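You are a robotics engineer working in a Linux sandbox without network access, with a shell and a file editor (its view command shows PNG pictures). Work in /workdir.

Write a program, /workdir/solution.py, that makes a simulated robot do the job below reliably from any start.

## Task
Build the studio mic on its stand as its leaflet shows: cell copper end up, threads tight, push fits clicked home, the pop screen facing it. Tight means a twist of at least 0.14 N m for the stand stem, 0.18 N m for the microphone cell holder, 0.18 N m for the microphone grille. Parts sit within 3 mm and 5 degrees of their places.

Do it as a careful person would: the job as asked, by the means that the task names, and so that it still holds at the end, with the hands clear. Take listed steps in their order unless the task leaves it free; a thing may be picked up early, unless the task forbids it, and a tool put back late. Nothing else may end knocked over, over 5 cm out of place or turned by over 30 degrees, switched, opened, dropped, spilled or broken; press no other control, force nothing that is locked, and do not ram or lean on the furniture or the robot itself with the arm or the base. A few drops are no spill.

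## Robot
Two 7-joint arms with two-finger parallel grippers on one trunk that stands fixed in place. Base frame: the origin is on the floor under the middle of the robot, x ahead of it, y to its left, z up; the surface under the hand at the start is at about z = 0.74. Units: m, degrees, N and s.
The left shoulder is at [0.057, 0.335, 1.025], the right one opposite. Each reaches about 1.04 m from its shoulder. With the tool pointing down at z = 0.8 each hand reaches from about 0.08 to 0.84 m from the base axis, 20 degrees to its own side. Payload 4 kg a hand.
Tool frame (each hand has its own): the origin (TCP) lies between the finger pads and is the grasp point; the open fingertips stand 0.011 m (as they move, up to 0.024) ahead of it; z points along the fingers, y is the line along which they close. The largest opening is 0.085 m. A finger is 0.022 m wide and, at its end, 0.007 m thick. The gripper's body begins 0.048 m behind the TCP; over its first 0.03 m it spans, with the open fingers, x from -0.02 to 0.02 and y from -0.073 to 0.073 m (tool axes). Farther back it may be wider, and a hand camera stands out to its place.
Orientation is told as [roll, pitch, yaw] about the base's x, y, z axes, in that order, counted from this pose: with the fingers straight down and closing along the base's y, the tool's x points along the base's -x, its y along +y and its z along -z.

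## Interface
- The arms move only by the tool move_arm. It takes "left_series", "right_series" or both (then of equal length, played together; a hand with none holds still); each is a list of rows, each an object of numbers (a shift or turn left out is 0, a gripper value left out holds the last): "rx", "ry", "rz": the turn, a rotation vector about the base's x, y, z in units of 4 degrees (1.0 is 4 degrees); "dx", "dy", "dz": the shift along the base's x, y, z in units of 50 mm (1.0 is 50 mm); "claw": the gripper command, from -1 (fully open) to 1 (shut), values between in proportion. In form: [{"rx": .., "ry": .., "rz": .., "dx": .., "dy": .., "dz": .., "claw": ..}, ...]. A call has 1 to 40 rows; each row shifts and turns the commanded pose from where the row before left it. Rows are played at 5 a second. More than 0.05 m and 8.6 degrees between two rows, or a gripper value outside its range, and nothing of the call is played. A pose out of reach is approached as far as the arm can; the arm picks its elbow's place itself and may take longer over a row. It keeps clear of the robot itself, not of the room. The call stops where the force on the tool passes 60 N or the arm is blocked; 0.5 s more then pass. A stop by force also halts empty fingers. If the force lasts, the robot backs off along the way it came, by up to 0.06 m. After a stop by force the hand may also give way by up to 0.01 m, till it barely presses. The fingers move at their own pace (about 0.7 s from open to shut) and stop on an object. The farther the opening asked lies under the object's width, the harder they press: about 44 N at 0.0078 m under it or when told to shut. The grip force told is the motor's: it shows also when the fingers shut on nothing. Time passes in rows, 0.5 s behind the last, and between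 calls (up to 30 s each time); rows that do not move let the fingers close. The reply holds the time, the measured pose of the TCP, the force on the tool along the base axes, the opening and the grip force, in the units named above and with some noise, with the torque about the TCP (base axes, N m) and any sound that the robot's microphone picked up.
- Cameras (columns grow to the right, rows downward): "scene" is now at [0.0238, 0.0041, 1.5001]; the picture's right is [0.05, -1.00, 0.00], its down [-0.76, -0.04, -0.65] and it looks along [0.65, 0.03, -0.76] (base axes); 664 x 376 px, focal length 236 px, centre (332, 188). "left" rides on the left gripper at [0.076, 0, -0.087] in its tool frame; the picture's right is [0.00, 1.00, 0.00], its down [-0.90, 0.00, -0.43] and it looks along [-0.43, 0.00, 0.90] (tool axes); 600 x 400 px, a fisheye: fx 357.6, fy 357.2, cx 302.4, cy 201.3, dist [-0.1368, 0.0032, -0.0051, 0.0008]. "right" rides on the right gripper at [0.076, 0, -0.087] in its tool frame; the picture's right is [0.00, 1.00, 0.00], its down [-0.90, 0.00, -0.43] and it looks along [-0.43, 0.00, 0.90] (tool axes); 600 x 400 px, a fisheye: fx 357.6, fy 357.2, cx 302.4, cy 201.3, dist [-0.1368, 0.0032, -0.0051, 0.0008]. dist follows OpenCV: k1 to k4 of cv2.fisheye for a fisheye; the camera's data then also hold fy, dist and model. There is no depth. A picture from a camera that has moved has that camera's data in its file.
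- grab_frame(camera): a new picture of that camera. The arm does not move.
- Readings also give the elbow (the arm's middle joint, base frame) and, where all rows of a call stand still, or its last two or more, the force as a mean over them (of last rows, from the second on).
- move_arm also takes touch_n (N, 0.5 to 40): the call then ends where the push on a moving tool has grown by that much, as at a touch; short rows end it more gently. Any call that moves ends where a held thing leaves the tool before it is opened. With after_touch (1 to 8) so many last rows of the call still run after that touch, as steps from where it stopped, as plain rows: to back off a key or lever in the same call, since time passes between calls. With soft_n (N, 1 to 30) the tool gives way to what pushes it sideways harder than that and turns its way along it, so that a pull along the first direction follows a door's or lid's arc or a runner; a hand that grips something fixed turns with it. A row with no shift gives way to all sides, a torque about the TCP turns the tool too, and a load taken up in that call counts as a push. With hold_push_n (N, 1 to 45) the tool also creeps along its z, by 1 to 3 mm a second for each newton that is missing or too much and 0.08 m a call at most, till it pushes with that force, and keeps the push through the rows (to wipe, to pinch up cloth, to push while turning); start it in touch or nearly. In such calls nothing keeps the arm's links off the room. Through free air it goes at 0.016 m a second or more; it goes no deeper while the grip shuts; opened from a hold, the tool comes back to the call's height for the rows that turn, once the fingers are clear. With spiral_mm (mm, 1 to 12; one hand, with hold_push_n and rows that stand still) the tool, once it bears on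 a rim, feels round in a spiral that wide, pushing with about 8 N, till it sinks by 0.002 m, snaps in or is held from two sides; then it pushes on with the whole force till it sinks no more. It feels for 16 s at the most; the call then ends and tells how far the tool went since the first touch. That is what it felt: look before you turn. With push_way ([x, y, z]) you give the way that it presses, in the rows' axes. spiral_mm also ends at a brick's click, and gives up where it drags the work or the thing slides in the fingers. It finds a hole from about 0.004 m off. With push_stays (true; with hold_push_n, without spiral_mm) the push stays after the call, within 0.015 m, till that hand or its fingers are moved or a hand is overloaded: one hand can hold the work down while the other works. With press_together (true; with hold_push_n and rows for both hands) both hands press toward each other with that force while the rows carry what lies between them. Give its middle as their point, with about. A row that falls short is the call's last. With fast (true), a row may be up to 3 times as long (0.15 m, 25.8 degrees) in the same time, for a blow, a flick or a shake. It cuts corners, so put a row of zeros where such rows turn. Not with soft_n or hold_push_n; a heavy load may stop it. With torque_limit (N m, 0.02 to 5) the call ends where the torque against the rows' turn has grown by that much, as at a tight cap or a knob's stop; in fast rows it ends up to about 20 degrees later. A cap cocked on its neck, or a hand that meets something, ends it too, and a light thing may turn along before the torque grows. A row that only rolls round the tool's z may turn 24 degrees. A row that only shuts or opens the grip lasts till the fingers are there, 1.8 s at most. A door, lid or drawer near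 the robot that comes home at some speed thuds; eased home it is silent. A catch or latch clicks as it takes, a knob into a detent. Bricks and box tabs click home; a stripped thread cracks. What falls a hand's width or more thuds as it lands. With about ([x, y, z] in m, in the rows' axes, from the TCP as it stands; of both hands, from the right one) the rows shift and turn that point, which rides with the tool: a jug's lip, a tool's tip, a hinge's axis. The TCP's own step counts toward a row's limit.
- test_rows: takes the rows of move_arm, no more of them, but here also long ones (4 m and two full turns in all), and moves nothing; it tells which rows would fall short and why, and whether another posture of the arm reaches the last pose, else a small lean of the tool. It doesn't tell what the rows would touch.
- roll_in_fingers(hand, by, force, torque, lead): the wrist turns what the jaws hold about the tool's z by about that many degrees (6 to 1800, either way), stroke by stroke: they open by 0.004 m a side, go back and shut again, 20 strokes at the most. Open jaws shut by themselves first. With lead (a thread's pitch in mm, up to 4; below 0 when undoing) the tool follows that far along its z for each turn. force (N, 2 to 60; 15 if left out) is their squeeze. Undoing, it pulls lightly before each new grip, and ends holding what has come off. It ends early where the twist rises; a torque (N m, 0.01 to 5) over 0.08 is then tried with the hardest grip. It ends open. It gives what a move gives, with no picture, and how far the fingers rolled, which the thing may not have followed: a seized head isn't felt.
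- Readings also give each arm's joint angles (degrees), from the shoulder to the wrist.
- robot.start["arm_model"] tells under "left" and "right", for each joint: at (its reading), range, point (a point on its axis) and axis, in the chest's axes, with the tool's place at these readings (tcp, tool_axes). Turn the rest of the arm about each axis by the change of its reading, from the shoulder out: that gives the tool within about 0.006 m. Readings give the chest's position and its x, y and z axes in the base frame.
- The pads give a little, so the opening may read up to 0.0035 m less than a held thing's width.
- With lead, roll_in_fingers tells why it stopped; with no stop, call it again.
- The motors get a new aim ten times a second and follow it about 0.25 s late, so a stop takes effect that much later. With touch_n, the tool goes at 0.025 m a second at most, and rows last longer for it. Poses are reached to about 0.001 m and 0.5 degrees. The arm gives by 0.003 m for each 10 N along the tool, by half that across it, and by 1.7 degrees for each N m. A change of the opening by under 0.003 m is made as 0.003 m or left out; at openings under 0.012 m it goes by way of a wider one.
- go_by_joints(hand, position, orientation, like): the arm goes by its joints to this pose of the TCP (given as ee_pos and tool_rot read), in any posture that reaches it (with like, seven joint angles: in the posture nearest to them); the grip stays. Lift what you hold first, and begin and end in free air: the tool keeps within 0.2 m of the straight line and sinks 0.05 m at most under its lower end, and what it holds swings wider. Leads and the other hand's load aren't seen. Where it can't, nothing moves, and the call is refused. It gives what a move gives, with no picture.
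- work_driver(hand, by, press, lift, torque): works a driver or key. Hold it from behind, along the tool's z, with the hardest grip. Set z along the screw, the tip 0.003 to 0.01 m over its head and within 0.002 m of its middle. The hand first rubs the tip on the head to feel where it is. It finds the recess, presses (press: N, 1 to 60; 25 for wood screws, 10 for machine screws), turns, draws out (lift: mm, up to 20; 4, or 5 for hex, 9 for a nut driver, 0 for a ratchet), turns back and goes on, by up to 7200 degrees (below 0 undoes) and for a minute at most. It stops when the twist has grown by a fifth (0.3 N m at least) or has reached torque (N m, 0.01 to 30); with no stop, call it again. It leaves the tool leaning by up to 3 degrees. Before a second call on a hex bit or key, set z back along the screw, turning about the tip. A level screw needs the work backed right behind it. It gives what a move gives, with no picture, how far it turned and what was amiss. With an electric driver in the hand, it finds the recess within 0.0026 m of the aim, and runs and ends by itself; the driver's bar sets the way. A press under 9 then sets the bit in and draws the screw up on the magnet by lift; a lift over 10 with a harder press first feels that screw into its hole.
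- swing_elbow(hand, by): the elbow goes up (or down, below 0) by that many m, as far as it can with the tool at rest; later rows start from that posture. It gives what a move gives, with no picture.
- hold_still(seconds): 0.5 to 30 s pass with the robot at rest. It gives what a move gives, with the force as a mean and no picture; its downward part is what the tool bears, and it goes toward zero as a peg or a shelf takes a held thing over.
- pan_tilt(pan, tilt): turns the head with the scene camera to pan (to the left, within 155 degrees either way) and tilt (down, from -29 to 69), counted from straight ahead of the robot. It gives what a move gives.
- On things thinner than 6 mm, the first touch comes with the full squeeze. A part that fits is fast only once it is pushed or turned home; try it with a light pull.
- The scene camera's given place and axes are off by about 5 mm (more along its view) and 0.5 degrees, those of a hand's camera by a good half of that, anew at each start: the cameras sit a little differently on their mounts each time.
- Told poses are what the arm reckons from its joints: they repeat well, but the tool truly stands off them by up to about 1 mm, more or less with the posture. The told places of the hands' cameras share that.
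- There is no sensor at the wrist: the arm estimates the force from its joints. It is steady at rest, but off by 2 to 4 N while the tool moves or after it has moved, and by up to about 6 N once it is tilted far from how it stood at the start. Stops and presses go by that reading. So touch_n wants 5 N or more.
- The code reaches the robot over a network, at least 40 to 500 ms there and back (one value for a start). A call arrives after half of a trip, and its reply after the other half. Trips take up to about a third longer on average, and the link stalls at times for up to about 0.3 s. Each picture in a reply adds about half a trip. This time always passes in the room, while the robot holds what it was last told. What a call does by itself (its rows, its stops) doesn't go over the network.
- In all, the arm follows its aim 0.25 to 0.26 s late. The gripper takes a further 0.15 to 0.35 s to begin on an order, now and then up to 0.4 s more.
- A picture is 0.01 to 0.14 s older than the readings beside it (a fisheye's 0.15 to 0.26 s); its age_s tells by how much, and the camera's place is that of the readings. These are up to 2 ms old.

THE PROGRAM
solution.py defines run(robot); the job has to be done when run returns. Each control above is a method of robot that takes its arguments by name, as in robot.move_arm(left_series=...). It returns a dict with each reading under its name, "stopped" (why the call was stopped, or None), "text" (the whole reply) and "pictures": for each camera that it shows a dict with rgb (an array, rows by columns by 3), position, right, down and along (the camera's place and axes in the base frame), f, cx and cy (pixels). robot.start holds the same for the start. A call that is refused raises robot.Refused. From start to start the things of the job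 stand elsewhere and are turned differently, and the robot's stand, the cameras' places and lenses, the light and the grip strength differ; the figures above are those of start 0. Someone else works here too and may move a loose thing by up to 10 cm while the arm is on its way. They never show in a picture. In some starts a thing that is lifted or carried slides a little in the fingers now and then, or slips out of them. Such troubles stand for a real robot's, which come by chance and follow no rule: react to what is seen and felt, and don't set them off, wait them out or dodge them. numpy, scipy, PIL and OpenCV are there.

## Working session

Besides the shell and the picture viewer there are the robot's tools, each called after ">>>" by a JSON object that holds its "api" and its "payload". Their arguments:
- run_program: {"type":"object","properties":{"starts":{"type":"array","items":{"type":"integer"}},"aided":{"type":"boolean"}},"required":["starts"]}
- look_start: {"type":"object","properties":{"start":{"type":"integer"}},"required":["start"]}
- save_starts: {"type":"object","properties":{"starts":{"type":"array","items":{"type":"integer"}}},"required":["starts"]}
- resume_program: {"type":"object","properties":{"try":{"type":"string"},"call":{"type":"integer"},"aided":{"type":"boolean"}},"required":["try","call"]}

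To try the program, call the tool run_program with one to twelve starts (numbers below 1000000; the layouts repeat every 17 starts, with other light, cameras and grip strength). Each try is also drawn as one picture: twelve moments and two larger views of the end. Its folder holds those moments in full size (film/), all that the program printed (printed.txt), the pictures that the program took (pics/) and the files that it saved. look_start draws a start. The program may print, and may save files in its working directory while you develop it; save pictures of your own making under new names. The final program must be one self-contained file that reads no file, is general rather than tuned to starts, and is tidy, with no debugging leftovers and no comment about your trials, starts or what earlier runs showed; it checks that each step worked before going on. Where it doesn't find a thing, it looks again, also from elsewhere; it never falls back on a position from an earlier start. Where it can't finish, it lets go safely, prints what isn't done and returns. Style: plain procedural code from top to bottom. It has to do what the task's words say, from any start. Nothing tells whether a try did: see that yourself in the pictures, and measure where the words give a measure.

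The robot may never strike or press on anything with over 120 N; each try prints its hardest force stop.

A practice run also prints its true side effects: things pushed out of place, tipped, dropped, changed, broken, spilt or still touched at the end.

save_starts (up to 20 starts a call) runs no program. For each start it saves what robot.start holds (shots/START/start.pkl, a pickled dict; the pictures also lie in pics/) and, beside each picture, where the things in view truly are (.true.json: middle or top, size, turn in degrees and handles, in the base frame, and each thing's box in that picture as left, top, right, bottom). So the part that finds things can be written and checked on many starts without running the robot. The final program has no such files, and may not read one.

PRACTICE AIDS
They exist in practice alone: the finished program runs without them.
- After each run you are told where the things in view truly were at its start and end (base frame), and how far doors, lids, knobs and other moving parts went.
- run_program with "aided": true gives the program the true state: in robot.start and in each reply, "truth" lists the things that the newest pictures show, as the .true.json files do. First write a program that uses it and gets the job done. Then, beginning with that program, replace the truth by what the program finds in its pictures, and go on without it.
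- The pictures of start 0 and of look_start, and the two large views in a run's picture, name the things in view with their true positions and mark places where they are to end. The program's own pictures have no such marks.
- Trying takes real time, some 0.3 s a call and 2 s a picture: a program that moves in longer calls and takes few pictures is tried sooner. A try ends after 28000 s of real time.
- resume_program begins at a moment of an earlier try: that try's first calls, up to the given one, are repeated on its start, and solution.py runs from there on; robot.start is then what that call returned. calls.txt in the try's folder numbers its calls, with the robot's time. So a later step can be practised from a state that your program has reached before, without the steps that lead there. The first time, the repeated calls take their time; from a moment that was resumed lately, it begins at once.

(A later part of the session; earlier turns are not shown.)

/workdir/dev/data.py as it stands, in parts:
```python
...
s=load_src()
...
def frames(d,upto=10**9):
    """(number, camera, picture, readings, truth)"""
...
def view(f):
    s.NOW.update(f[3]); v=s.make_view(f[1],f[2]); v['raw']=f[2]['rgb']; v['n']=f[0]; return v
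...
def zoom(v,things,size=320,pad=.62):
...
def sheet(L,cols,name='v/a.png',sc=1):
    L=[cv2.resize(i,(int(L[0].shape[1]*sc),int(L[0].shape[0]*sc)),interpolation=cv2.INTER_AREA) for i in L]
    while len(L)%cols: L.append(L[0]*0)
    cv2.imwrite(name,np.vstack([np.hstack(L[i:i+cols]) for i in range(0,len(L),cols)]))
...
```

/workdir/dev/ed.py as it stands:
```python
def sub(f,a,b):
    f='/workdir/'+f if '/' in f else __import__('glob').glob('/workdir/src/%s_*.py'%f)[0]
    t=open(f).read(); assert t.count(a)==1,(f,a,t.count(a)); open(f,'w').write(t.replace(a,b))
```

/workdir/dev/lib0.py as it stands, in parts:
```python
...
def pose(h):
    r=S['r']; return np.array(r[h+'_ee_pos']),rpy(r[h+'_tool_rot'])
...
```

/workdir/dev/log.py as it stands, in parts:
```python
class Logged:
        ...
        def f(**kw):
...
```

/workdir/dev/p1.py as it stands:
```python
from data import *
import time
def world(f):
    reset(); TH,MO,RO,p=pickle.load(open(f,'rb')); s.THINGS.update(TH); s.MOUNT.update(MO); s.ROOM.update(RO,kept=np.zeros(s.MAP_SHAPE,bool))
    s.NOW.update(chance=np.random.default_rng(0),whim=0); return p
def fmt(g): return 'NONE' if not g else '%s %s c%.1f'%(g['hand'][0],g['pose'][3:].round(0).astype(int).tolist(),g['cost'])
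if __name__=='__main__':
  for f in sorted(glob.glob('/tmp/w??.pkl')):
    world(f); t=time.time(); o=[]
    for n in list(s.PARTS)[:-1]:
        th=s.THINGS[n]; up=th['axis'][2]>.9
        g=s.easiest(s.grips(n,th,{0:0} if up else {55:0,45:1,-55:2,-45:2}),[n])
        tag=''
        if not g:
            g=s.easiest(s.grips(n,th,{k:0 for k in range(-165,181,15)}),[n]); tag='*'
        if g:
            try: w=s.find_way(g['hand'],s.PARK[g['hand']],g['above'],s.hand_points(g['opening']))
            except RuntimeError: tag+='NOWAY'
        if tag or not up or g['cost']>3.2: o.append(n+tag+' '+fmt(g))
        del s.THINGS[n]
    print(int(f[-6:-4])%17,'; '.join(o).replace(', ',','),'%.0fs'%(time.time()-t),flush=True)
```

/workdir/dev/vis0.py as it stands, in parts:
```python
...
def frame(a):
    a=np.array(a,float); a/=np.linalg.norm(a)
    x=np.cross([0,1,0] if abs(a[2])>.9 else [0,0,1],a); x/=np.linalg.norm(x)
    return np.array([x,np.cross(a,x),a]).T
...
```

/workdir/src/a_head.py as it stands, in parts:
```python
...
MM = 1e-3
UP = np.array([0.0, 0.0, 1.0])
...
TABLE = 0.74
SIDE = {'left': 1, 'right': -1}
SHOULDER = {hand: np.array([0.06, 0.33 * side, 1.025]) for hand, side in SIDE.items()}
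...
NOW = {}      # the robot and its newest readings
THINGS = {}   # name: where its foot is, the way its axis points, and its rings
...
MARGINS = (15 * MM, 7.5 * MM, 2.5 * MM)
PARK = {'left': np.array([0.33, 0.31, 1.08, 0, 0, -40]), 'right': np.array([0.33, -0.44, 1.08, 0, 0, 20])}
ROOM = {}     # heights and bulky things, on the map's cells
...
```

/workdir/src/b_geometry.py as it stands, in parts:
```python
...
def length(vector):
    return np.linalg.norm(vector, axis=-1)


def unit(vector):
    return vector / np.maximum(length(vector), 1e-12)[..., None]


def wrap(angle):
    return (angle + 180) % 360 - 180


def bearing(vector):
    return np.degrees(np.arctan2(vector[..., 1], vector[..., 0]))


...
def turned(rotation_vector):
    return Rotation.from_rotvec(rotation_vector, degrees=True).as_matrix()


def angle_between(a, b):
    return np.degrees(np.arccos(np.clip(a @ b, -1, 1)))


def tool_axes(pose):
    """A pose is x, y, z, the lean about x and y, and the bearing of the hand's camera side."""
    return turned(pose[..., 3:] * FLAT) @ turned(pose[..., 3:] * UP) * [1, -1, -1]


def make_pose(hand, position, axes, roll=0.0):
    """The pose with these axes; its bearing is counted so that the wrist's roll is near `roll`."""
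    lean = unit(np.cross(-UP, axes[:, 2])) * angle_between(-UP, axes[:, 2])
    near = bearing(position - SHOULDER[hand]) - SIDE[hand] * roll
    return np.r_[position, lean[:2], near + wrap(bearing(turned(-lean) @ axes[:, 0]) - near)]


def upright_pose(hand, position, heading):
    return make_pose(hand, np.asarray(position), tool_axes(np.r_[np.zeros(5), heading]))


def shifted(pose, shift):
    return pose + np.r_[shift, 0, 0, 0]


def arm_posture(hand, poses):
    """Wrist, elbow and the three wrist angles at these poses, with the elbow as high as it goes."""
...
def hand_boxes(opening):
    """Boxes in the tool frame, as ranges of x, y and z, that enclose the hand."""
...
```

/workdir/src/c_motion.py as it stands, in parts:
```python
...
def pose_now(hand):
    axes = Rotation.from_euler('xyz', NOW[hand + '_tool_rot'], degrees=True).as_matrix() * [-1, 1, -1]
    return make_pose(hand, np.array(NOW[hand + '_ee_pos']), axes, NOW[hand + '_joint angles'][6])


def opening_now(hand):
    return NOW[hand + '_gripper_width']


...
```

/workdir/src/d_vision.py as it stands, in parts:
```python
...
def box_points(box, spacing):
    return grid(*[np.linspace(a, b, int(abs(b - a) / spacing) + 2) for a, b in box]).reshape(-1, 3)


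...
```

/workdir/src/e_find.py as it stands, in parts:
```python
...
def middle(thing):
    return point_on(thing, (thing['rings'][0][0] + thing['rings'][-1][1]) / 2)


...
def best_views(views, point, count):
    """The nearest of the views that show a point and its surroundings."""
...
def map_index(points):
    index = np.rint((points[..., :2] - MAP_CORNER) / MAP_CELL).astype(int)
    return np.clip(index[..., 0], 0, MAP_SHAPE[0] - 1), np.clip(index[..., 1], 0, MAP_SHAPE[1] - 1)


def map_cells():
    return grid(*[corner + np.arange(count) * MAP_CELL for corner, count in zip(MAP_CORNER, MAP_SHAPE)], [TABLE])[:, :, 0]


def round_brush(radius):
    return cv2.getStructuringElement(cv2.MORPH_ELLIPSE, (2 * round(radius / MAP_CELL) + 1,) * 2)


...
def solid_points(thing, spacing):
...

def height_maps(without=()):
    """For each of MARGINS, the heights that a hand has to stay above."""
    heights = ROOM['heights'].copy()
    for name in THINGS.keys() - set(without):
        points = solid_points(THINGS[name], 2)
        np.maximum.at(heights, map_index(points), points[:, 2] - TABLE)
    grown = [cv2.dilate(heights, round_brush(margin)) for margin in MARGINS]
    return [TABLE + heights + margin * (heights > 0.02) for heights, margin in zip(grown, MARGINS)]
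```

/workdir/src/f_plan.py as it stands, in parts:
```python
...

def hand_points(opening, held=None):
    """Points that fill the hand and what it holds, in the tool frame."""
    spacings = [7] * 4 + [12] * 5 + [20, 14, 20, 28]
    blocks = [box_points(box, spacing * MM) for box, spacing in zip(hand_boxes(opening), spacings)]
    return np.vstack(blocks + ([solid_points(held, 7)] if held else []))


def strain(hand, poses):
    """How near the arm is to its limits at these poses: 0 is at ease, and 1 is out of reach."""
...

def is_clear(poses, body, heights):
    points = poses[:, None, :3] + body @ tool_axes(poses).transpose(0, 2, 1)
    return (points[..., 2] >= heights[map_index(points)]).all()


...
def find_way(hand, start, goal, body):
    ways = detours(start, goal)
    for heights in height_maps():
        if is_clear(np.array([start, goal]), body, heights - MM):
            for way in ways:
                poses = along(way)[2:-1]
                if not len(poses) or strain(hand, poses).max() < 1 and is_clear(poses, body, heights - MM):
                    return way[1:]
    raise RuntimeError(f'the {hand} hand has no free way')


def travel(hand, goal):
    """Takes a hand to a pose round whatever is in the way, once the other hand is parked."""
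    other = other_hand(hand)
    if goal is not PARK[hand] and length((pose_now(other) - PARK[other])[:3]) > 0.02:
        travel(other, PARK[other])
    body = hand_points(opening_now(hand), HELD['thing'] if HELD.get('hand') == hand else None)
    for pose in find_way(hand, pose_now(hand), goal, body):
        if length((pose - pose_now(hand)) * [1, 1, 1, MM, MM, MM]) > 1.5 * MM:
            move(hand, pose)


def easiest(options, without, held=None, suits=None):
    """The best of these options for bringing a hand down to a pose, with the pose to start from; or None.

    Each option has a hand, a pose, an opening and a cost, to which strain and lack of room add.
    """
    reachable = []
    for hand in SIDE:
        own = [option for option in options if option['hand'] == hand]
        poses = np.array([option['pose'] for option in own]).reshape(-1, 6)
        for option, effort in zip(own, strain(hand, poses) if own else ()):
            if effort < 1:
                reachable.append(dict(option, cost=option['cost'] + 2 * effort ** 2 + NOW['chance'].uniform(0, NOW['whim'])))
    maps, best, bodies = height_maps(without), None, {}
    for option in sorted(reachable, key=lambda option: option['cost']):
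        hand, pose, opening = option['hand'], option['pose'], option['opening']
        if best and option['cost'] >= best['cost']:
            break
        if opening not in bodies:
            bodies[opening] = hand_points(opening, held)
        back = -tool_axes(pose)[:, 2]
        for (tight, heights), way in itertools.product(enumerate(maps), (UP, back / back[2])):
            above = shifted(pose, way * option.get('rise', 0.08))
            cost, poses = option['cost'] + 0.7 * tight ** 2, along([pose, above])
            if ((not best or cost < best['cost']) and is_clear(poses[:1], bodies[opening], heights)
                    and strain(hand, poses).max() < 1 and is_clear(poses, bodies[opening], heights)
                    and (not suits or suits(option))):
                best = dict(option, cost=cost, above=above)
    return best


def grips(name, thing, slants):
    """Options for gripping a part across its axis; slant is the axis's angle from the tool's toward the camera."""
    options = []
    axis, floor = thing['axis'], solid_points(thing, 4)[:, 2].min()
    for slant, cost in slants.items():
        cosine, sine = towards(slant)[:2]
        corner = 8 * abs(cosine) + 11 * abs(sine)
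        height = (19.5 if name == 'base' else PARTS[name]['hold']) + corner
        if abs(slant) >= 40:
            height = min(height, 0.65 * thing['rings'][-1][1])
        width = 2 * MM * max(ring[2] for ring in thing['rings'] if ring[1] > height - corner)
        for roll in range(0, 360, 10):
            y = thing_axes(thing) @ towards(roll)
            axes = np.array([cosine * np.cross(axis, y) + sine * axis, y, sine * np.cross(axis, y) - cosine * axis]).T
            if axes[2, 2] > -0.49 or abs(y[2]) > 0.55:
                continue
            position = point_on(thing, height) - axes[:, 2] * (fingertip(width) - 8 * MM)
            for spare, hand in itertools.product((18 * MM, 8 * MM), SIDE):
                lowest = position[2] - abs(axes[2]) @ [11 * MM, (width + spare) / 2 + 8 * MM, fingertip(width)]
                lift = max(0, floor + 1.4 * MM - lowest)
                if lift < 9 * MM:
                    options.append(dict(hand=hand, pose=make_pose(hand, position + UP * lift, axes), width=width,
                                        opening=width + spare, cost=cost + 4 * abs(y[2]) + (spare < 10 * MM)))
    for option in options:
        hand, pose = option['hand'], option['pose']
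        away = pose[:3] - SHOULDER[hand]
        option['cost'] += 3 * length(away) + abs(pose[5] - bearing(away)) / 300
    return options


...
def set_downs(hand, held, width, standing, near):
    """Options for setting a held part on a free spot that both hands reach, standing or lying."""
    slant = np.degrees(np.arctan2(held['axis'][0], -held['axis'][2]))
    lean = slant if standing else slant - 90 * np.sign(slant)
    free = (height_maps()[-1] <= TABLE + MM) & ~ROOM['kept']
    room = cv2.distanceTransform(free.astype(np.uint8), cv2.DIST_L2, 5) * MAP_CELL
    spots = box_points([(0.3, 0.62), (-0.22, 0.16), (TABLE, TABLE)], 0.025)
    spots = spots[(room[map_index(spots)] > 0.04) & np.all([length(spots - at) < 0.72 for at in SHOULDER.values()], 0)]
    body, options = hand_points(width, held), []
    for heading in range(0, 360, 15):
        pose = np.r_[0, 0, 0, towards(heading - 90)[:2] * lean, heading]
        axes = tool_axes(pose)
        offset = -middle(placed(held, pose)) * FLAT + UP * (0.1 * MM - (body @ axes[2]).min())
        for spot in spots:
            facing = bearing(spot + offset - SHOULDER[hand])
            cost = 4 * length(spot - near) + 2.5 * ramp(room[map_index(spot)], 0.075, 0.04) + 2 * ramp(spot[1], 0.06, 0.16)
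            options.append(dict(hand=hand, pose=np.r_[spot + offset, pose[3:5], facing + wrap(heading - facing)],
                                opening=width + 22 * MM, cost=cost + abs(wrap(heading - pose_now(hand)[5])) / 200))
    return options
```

```bash
cd /workdir && cat > dev/p2.py <<'E'
from p1 import *
L=[]
def top(n=None):
    h=s.height_maps()[-1]-s.TABLE
    im=cv2.applyColorMap((np.sqrt(np.clip(h,0,.3)/.3)*255).astype(np.uint8),cv2.COLORMAP_JET)
    if n:
        t=s.THINGS[n]; a=s.middle(t); cv2.arrowedLine(im,tuple(int(x) for x in s.map_index(a)[::-1]),tuple(int(x) for x in s.map_index(a+t['axis']*.06)[::-1]),(255,255,255),1); cv2.circle(im,tuple(int(x) for x in s.map_index(a)[::-1]),2,(255,255,255),-1)
    return im[::-1,::-1][:,30:430]
if __name__=='__main__':
  for w,n in ((34,'damper'),(39,'sleeve'),(39,'holder'),(41,'stem'),(42,'liner'),(45,'cell'),(45,'liner'),(48,'cell')):
    world('/tmp/w%d.pkl'%w)
    for k in s.PARTS:
        if k==n: break
        del s.THINGS[k]
    th=s.THINGS[n]; G=s.grips(n,th,{0:0} if th['axis'][2]>.9 else {55:0})
    print(w,n,th['foot'].round(3).tolist(),s.bearing(th['axis']).round(),len(G),[(h,min([9]+[s.strain(h,g['pose'][None])[0].round(2) for g in G if g['hand']==h])) for h in s.SIDE]); L.append(top(n))
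  sheet(L,4)
E
python3 dev/p2.py
```

```text
34 damper [0.749, 0.076, 0.74] -6.0 144 [('left', np.float64(1.0)), ('right', np.float64(1.0))]
39 sleeve [0.511, -0.247, 0.761] -52.0 24 [('left', np.float64(1.0)), ('right', np.float64(0.0))]
39 holder [0.632, 0.319, 0.761] -170.0 24 [('left', np.float64(0.15)), ('right', np.float64(1.0))]
41 stem [0.663, -0.107, 0.753] 29.0 12 [('left', np.float64(1.0)), ('right', np.float64(1.0))]
42 liner [0.718, -0.005, 0.74] -118.0 144 [('left', np.float64(1.0)), ('right', np.float64(1.0))]
45 cell [0.757, 0.185, 0.74] 125.0 144 [('left', np.float64(0.76)), ('right', np.float64(1.0))]
45 liner [0.738, 0.079, 0.74] -99.0 144 [('left', np.float64(0.92)), ('right', np.float64(1.0))]
48 cell [0.753, -0.027, 0.74] -106.0 144 [('left', np.float64(1.0)), ('right', np.float64(1.0))]
```

View /workdir/v/a.png

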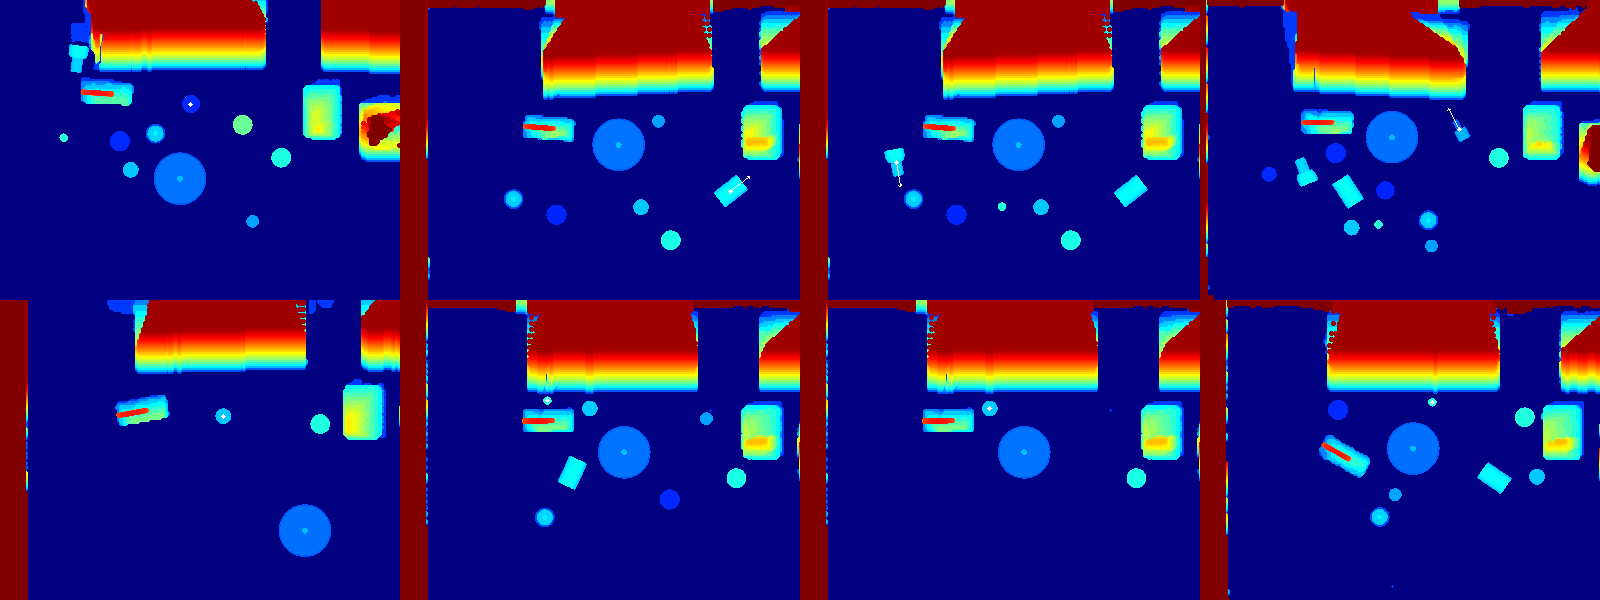

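```bash
cd /workdir && cat > dev/p3.py <<'E'
from p1 import *
w,n=int(sys.argv[1]),sys.argv[2]
world('/tmp/w%d.pkl'%w)
for k in s.PARTS:
    if k==n: break
    del s.THINGS[k]
th=s.THINGS[n]; H=s.height_maps([n])[-1]; R=[]
print(th['foot'].round(3).tolist(),s.THINGS['disc']['foot'].round(3).tolist())
for sl in (0,10,20,30,40,50,55,-10,-20,-30,-40,-55):
    for g in s.grips(n,th,{sl:0}):
        st=s.strain(g['hand'],g['pose'][None])[0]
        if st<1 and g['opening']-g['width']<.01:
            B=s.hand_points(g['opening']); P=g['pose'][:3]+B@s.tool_axes(g['pose']).T; d=H[s.map_index(P)]-P[:,2]; k=d>0
            R.append((k.sum(),sl,g['hand'],g['pose'][3:].round(),round(st,2),(B[k].mean(0)*1e3).round() if k.any() else '',P[k].mean(0).round(3).tolist() if k.any() else ''))
for r in sorted(R,key=lambda r:r[0])[:12]: print(*r)
E
python3 dev/p3.py 45 cell
```

```text
[0.757, 0.185, 0.74] [0.706, 0.206, 0.922]
13 0 left [  -0.   -0. -160.] 0.76 [  40.   33. -127.] [0.708, 0.203, 0.929]
15 0 left [  -0.   -0. -170.] 0.88 [  44.   29. -129.] [0.709, 0.206, 0.931]
18 0 left [ -0.  -0. -40.] 0.76 [  18.    9. -101.] [0.765, 0.167, 0.903]
22 10 left [ -3.  -9. -20.] 0.0 [ -21.   -2. -106.] [0.719, 0.201, 0.904]
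22 10 left [ -2. -10. -10.] 0.0 [  -8.  -12. -105.] [0.731, 0.202, 0.905]
23 10 left [ -0. -10.   0.] 0.0 [  15.  -13. -102.] [0.752, 0.198, 0.907]
24 -10 left [   2.  -10. -170.] 0.81 [  22.   35. -104.] [0.709, 0.212, 0.901]
26 0 left [ -0.  -0. -50.] 0.76 [-14.  13. -68.] [0.738, 0.187, 0.869]
26 -10 left [ -5.  -9. 150.] 0.88 [  29.  -12. -106.] [0.708, 0.2, 0.903]
27 0 left [  -0.   -0. -150.] 0.76 [ 30.  47. -95.] [0.708, 0.211, 0.896]
27 10 left [ -5.  -9. -30.] 0.0 [ -31.   13. -102.] [0.707, 0.199, 0.898]
29 0 left [ -0.  -0. 150.] 0.94 [  57.   -4. -110.] [0.706, 0.211, 0.912]
```

```bash
cd /workdir && sed -i 's/^for r in sorted.*/for sl in sorted({r[1] for r in R}):\n    for r in sorted([r for r in R if r[1]==sl],key=lambda r:r[0])[:2]: print(*r)/' dev/p3.py && python3 dev/p3.py 45 cell; cat > /tmp/q.py <<'E'
import sys; sys.path.insert(0,'dev')
from p2 import *
world('/tmp/w45.pkl'); d=[x for x in SURVEYS if x.endswith('45')][0]; V=[view(f) for f in frames(d) if f[1]!='scene']
c=s.THINGS['cell']; L=[cv2.resize(top('cell')[50:150,70:170],(400,400),interpolation=0)]+[zoom(v,[c],400,4) for v in s.best_views(V,c['foot'],3)]
sheet(L,4)
E
python3 /tmp/q.py
```

```text
[0.757, 0.185, 0.74] [0.706, 0.206, 0.922]
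51 -55 left [  52.  -19. -110.] 0.95 [  7.  25. -33.] [0.718, 0.153, 0.794]
51 -55 right [  52.  -19. -110.] 0.32 [  7.  25. -33.] [0.718, 0.153, 0.794]
39 -40 left [  38.  -14. -110.] 0.66 [ -2.  23. -36.] [0.724, 0.163, 0.813]
39 -40 right [  38.  -14. -110.] 0.45 [ -2.  23. -36.] [0.724, 0.163, 0.813]
37 -30 left [  28.  -10. -110.] 0.58 [-11.  38. -49.] [0.713, 0.177, 0.852]
49 -30 left [  26.  -15. -120.] 0.01 [ -8.  41. -53.] [0.708, 0.182, 0.854]
40 -20 left [  20.   -3. -100.] 0.96 [ -8.  21. -46.] [0.733, 0.175, 0.85]
48 -20 left [-10. -17. 150.] 0.74 [ 14. -15. -86.] [0.707, 0.196, 0.88]
24 -10 left [   2.  -10. -170.] 0.81 [  22.   35. -104.] [0.709, 0.212, 0.901]
26 -10 left [ -5.  -9. 150.] 0.88 [  29.  -12. -106.] [0.708, 0.2, 0.903]
13 0 left [  -0.   -0. -160.] 0.76 [  40.   33. -127.] [0.708, 0.203, 0.929]
15 0 left [  -0.   -0. -170.] 0.88 [  44.   29. -129.] [0.709, 0.206, 0.931]
22 10 left [ -3.  -9. -20.] 0.0 [ -21.   -2. -106.] [0.719, 0.201, 0.904]
22 10 left [ -2. -10. -10.] 0.0 [  -8.  -12. -105.] [0.731, 0.202, 0.905]
43 20 left [20. -3. 80.] 0.96 [ 11. -23. -52.] [0.732, 0.176, 0.856]
48 20 left [-10. -17. -30.] 0.27 [-15.  15. -86.] [0.707, 0.196, 0.88]
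38 30 left [ 28. -10.  70.] 0.58 [ 14. -39. -52.] [0.713, 0.178, 0.856]
50 30 left [ 26. -15.  60.] 0.01 [ 10. -41. -55.] [0.708, 0.182, 0.856]
39 40 left [ 38. -14.  70.] 0.66 [  2. -24. -37.] [0.724, 0.163, 0.814]
39 40 right [ 38. -14.  70.] 0.45 [  2. -24. -37.] [0.724, 0.163, 0.814]
45 50 left [ 47. -17.  70.] 0.83 [ -4. -27. -33.] [0.718, 0.157, 0.8]
45 50 right [ 47. -17.  70.] 0.32 [ -4. -27. -33.] [0.718, 0.157, 0.8]
50 55 left [ 52. -19.  70.] 0.95 [ -5. -26. -32.] [0.718, 0.154, 0.795]
50 55 right [ 52. -19.  70.] 0.32 [ -5. -26. -32.] [0.718, 0.154, 0.795]
```

View /workdir/v/a.png

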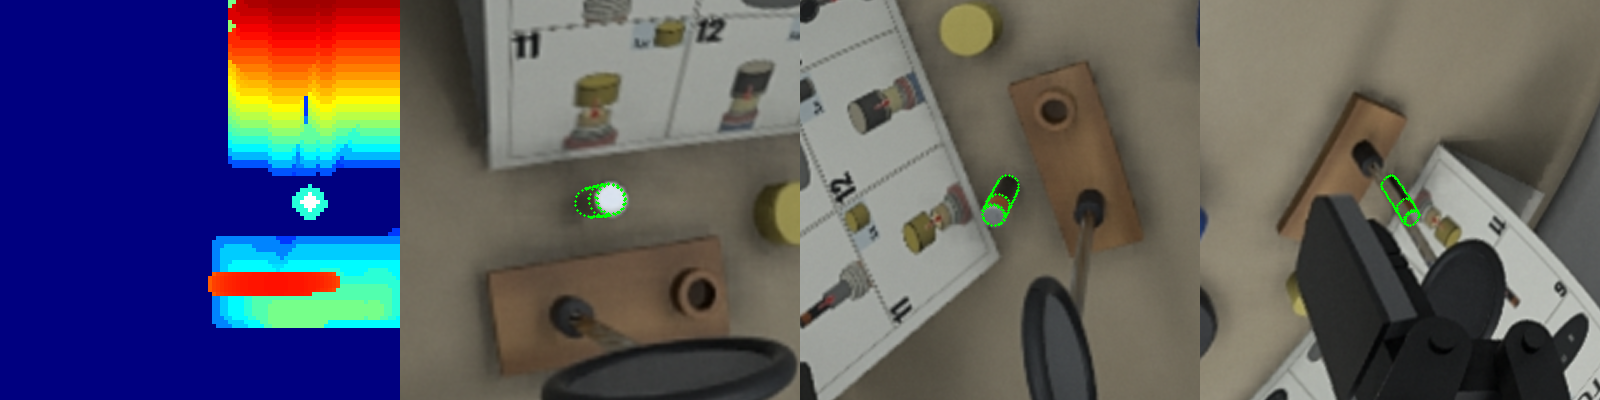

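```bash
cd /workdir && PYTHONPATH=dev python3 - <<'E'
from ed import sub
t=open('src/e_find.py').read(); i=t.index('def height_maps')
open('src/e_find.py','w').write(t[:i]+'''def obstacles(without=()):
    """For each of MARGINS: the heights that a hand has to stay above, and the points of the slender pop screen."""
    heights, slender = ROOM['heights'].copy(), np.zeros((0, 3))
    for name in THINGS.keys() - set(without):
        if name in ('screen', 'disc'):
            slender = np.vstack([slender, solid_points(THINGS[name], 12)])
        else:
            points = solid_points(THINGS[name], 2)
            np.maximum.at(heights, map_index(points), points[:, 2] - TABLE)
    grown = [cv2.dilate(heights, round_brush(margin)) for margin in MARGINS]
    return [dict(heights=TABLE + heights + margin * (heights > 0.02), slender=slender, margin=margin)
            for heights, margin in zip(grown, MARGINS)]
''')
sub('f','''def hand_points(opening, held=None):
    """Points that fill the hand and what it holds, in the tool frame."""
    spacings = [7] * 4 + [12] * 5 + [20, 14, 20, 28]
    blocks = [box_points(box, spacing * MM) for box, spacing in zip(hand_boxes(opening), spacings)]
    return np.vstack(blocks + ([solid_points(held, 7)] if held else []))
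''','''def hand_body(opening, held=None):
    """Points that fill the hand and what it holds, and boxes round them, in the tool frame."""
    spacings = [7] * 4 + [12] * 5 + [20, 14, 20, 28]
    blocks = [box_points(box, spacing * MM) for box, spacing in zip(hand_boxes(opening), spacings)]
    blocks += [solid_points(held, 7)] if held else []
    return np.vstack(blocks), np.array([(block.min(0), block.max(0)) for block in blocks])
''')
sub('f','''def is_clear(poses, body, heights):
    points = poses[:, None, :3] + body @ tool_axes(poses).transpose(0, 2, 1)
    return (points[..., 2] >= heights[map_index(points)]).all()
''','''def is_clear(poses, body, room, allowance=0.0):
    axes, (points, boxes), margin = tool_axes(poses), body, room['margin'] - allowance
    points = poses[:, None, :3] + points @ axes.transpose(0, 2, 1)
    if (points[..., 2] < room['heights'][map_index(points)] - allowance).any():
        return False
    slender = ((room['slender'] - poses[:, None, :3]) @ axes).reshape(-1, 1, 3)
    slender = slender[length(slender[:, 0, :2]) < 0.125]
    return not ((slender > boxes[:, 0] - margin) & (slender < boxes[:, 1] + margin)).all(2).any()
''')
sub('f','''    for heights in height_maps():
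        if is_clear(np.array([start, goal]), body, heights - MM):''','''    for room in obstacles():
        if is_clear(np.array([start, goal]), body, room, MM):''')
sub('f',"is_clear(poses, body, heights - MM)","is_clear(poses, body, room, MM)")
sub('f',"body = hand_points(opening_now(hand)","body = hand_body(opening_now(hand)")
sub('f',"maps, best, bodies = height_maps(without), None, {}","rooms, best, bodies = obstacles(without), None, {}")
sub('f',"hand_points(opening, held)","hand_body(opening, held)")
sub('f',"for (tight, heights), way in itertools.product(enumerate(maps)","for (tight, room), way in itertools.product(enumerate(rooms)")
sub('f',"is_clear(poses[:1], bodies[opening], heights)","is_clear(poses[:1], bodies[opening], room)")
sub('f',"is_clear(poses, bodies[opening], heights)","is_clear(poses, bodies[opening], room)")
sub('f',"(height_maps()[-1] <= TABLE + MM)","(obstacles()[-1]['heights'] <= TABLE + MM)")
sub('f',"body, options = hand_points(width, held), []","body, options = hand_body(width, held)[0], []")
sub('dev/p1.py','hand_points','hand_body')
sub('dev/p2.py',"s.height_maps()[-1]","s.obstacles()[-1]['heights']")
E
timeout 550 python3 dev/p1.py | egrep '^(0|5|11) '
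cat > /tmp/q.py <<'E'
import sys; sys.path.insert(0,'dev')
from p1 import *
for w,n in ((39,'holder'),(45,'sleeve')):
    world('/tmp/w%d.pkl'%w)
    for k in s.PARTS:
        if k==n: break
        del s.THINGS[k]
    g=s.easiest(s.grips(n,s.THINGS[n],{55:0,45:1,-55:2,-45:2}),[n]); P=np.linspace(s.PARK['left'],g['above'],8)
    print(g['above'],[s.is_clear(g['above'][None],s.hand_body(g['opening']),r) for r in s.obstacles()]); print(s.strain('left',P),s.arm_posture('left',P)[2].round())
E
python3 /tmp/q.py
```

```text
0 stem l [-39,-22,119] c3.9; damper* l [-5,-14,-20] c2.3; holder l [-22,-33,179] c8.6 2s
5 stem r [26,-23,-132] c3.4; holderNOWAY l [-11,-38,-163] c5.0; sleeve* r [0,0,-52] c2.0 1s
11 stem r [-32,-14,114] c2.4; holder l [-4,35,7] c2.9; cell* NONE; sleeveNOWAY l [-31,-25,-198] c5.2; liner* l [-7,-13,-30] c2.3 2s
[   0.54    0.34    0.86  -10.68  -38.2  -163.21] [True, True, True]
[0.   0.   0.   0.11 0.69 1.   1.   0.88] [[   0.   -1.   -4.   -8.  -17.  -41. -101. -136.]
 [  80.   68.   56.   43.   29.   17.   14.   25.]
 [  36.   56.   78.  101.  129.  173. -107.  -52.]]
[   0.56    0.13    0.86  -30.67  -25.15 -198.25] [True, True, True]
[0.   0.   0.   0.06 0.64 1.   0.88 0.8 ] [[   0.   -4.  -10.  -16.  -27.  -44.  -70.  -97.]
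 [  80.   70.   59.   48.   38.   29.   25.   27.]
 [  36.   60.   85.  113.  145. -176. -128.  -78.]]
```

```bash
cd /workdir && PYTHONPATH=dev python3 - <<'E'
from ed import sub
sub('b','''def make_pose(hand, position, axes, roll=0.0):
    """The pose with these axes; its bearing is counted so that the wrist's roll is near `roll`."""
    lean = unit(np.cross(-UP, axes[:, 2])) * angle_between(-UP, axes[:, 2])
    near = bearing(position - SHOULDER[hand]) - SIDE[hand] * roll
    return np.r_[position, lean[:2], near + wrap(bearing(turned(-lean) @ axes[:, 0]) - near)]


def upright_pose(hand, position, heading):
    return make_pose(hand, np.asarray(position), tool_axes(np.r_[np.zeros(5), heading]))
''','''def make_pose(position, axes):
    lean = unit(np.cross(-UP, axes[:, 2])) * angle_between(-UP, axes[:, 2])
    return np.r_[position, lean[:2], bearing(turned(-lean) @ axes[:, 0])]


def unwound(hand, pose, roll=None):
    """The same pose, its bearing counted in the turn in which the wrist reaches it, or has this roll."""
    near = bearing(pose[:3] - SHOULDER[hand]) - (arm_posture(hand, pose[None])[2][2, 0] if roll is None else roll)
    return np.r_[pose[:5], near + wrap(pose[5] - near)]
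''')
sub('c',"return make_pose(hand, np.array(NOW[hand + '_ee_pos']), axes, NOW[hand + '_joint angles'][6])","return unwound(hand, make_pose(NOW[hand + '_ee_pos'], axes), SIDE[hand] * NOW[hand + '_joint angles'][6])")
sub('f',"make_pose(hand, position + UP * lift, axes)","make_pose(position + UP * lift, axes)")
sub('f',"abs(pose[5] - bearing(away)) / 300","abs(wrap(pose[5] - bearing(away))) / 300")
sub('f',"hand, pose, opening = option['hand'], option['pose'], option['opening']","hand, opening = option['hand'], option['opening']\n        pose = option['pose'] = unwound(hand, option['pose'])")
sub('f',"""            facing = bearing(spot + offset - SHOULDER[hand])
""","")
sub('f',"pose=np.r_[spot + offset, pose[3:5], facing + wrap(heading - facing)],\n                                opening=width + 22 * MM, cost","pose=shifted(pose, spot + offset), opening=width + 22 * MM,\n                                cost")
sub('dev/p3.py',"H=s.height_maps([n])[-1]","RM=s.obstacles([n])[-1]; H=RM['heights']")
sub('dev/p3.py',"B=s.hand_points(g['opening']);","BB=s.hand_body(g['opening']); B=BB[0]\n            if not s.is_clear(g['pose'][None],BB,dict(RM,heights=H*0)): continue\n           ")
E
python3 dev/p3.py 45 cell; python3 - <<'E'
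import sys; sys.path.insert(0,'/workdir/dev')
from p1 import *
world('/tmp/w45.pkl'); i,j=s.map_index(s.THINGS['cell']['foot']); print((s.ROOM['heights'][i-24:i+20:2,j-32:j+20:4]*100).round().astype(int)[::-1,::-1])
E
```

```text
[0.757, 0.185, 0.74] [0.706, 0.206, 0.922]
43 -55 left [  52.  -19. -110.] 0.95 [ 11.  22. -34.] [0.72, 0.148, 0.792]
43 -55 right [  52.  -19. -110.] 0.32 [ 11.  22. -34.] [0.72, 0.148, 0.792]
18 -40 left [  35.  -20. -120.] 0.0 [ 14.  46. -30.] [0.698, 0.174, 0.798]
18 -40 right [  35.  -20. -120.] 0.51 [ 14.  46. -30.] [0.698, 0.174, 0.798]
36 50 left [ 43. -25.  60.] 0.1 [-11. -42. -31.] [0.699, 0.169, 0.793]
36 50 right [ 43. -25.  60.] 0.85 [-11. -42. -31.] [0.699, 0.169, 0.793]
42 55 left [ 52. -19.  70.] 0.95 [ -9. -23. -33.] [0.72, 0.15, 0.793]
42 55 right [ 52. -19.  70.] 0.32 [ -9. -23. -33.] [0.72, 0.15, 0.793]
[[6 6 8 8 6 8 6 5 6 6 6 6 6]
 [5 5 6 6 6 6 5 5 5 5 5 5 5]
 [4 4 5 3 5 5 1 4 4 4 4 4 4]
 [3 3 4 1 4 4 1 3 3 3 3 3 3]
 [1 1 3 1 3 3 1 1 1 1 1 1 1]
 [0 0 1 1 1 1 0 0 0 0 0 0 0]
 [0 0 0 0 0 0 0 0 0 0 0 0 0]
 [0 0 0 0 0 0 0 0 0 0 0 0 0]
 [0 0 0 0 0 0 0 0 0 0 0 0 0]
 [0 0 0 0 0 0 0 0 0 0 0 0 0]
 [0 0 0 0 0 0 0 0 0 0 0 0 0]
 [0 0 0 0 0 0 0 0 0 0 0 0 0]
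 [0 0 0 0 0 0 0 0 0 0 0 0 0]
 [0 0 0 0 0 0 0 0 0 0 0 0 0]
 [2 2 1 1 2 2 2 2 2 2 2 0 0]
 [3 2 2 1 3 3 3 3 3 3 2 0 0]
 [3 3 2 3 3 3 3 3 3 3 3 0 0]
 [4 4 3 4 4 4 4 4 4 4 3 0 0]
 [4 4 3 4 4 5 4 4 5 4 3 0 0]
 [4 5 4 5 5 5 5 5 5 5 3 0 0]
 [4 5 5 5 6 6 6 6 6 5 3 0 0]
 [4 6 6 6 6 6 6 6 6 5 3 0 0]]
```

```bash
cd /workdir && PYTHONPATH=dev python3 - <<'E'
from ed import sub
sub('dev/p1.py',"    s.NOW.update(chance","    m=(s.length((s.map_cells()-TH['screen']['foot'])[...,:2])<.11)&~RO['bulky']; RO['heights'][m]=np.minimum(RO['heights'][m],.025)\n    s.NOW.update(chance")
E
python3 dev/p3.py 45 cell;timeout 550 python3 dev/p1.py | egrep '^(0|5|11) '
```

```text
[0.757, 0.185, 0.74] [0.706, 0.206, 0.922]
0 -55 left [  42.  -35. -130.] 0.0  
0 -55 left [  48.  -28. -120.] 0.01  
0 -40 left [  35.  -20. -120.] 0.0  
0 -40 right [  35.  -20. -120.] 0.51  
0 50 left [ 38. -32.  50.] 0.16  
0 50 left [ 43. -25.  60.] 0.1  
0 55 left [ 42. -35.  50.] 0.25  
0 55 left [ 48. -28.  60.] 0.15  
0 stem l [-39,-22,119] c3.9; damper* l [-5,-14,-20] c2.3; holder l [-22,-33,179] c8.6 2s
5 stem r [26,-23,-132] c3.4; holderNOWAY l [-11,-38,197] c5.0; sleeve* r [0,0,-52] c2.0 1s
11 stem r [-32,-14,114] c2.4; holder l [-4,35,7] c2.9; cell* l [34,-29,50] c6.3; sleeve l [-31,-25,162] c5.2; liner* l [-7,-13,-30] c2.3 2s
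```

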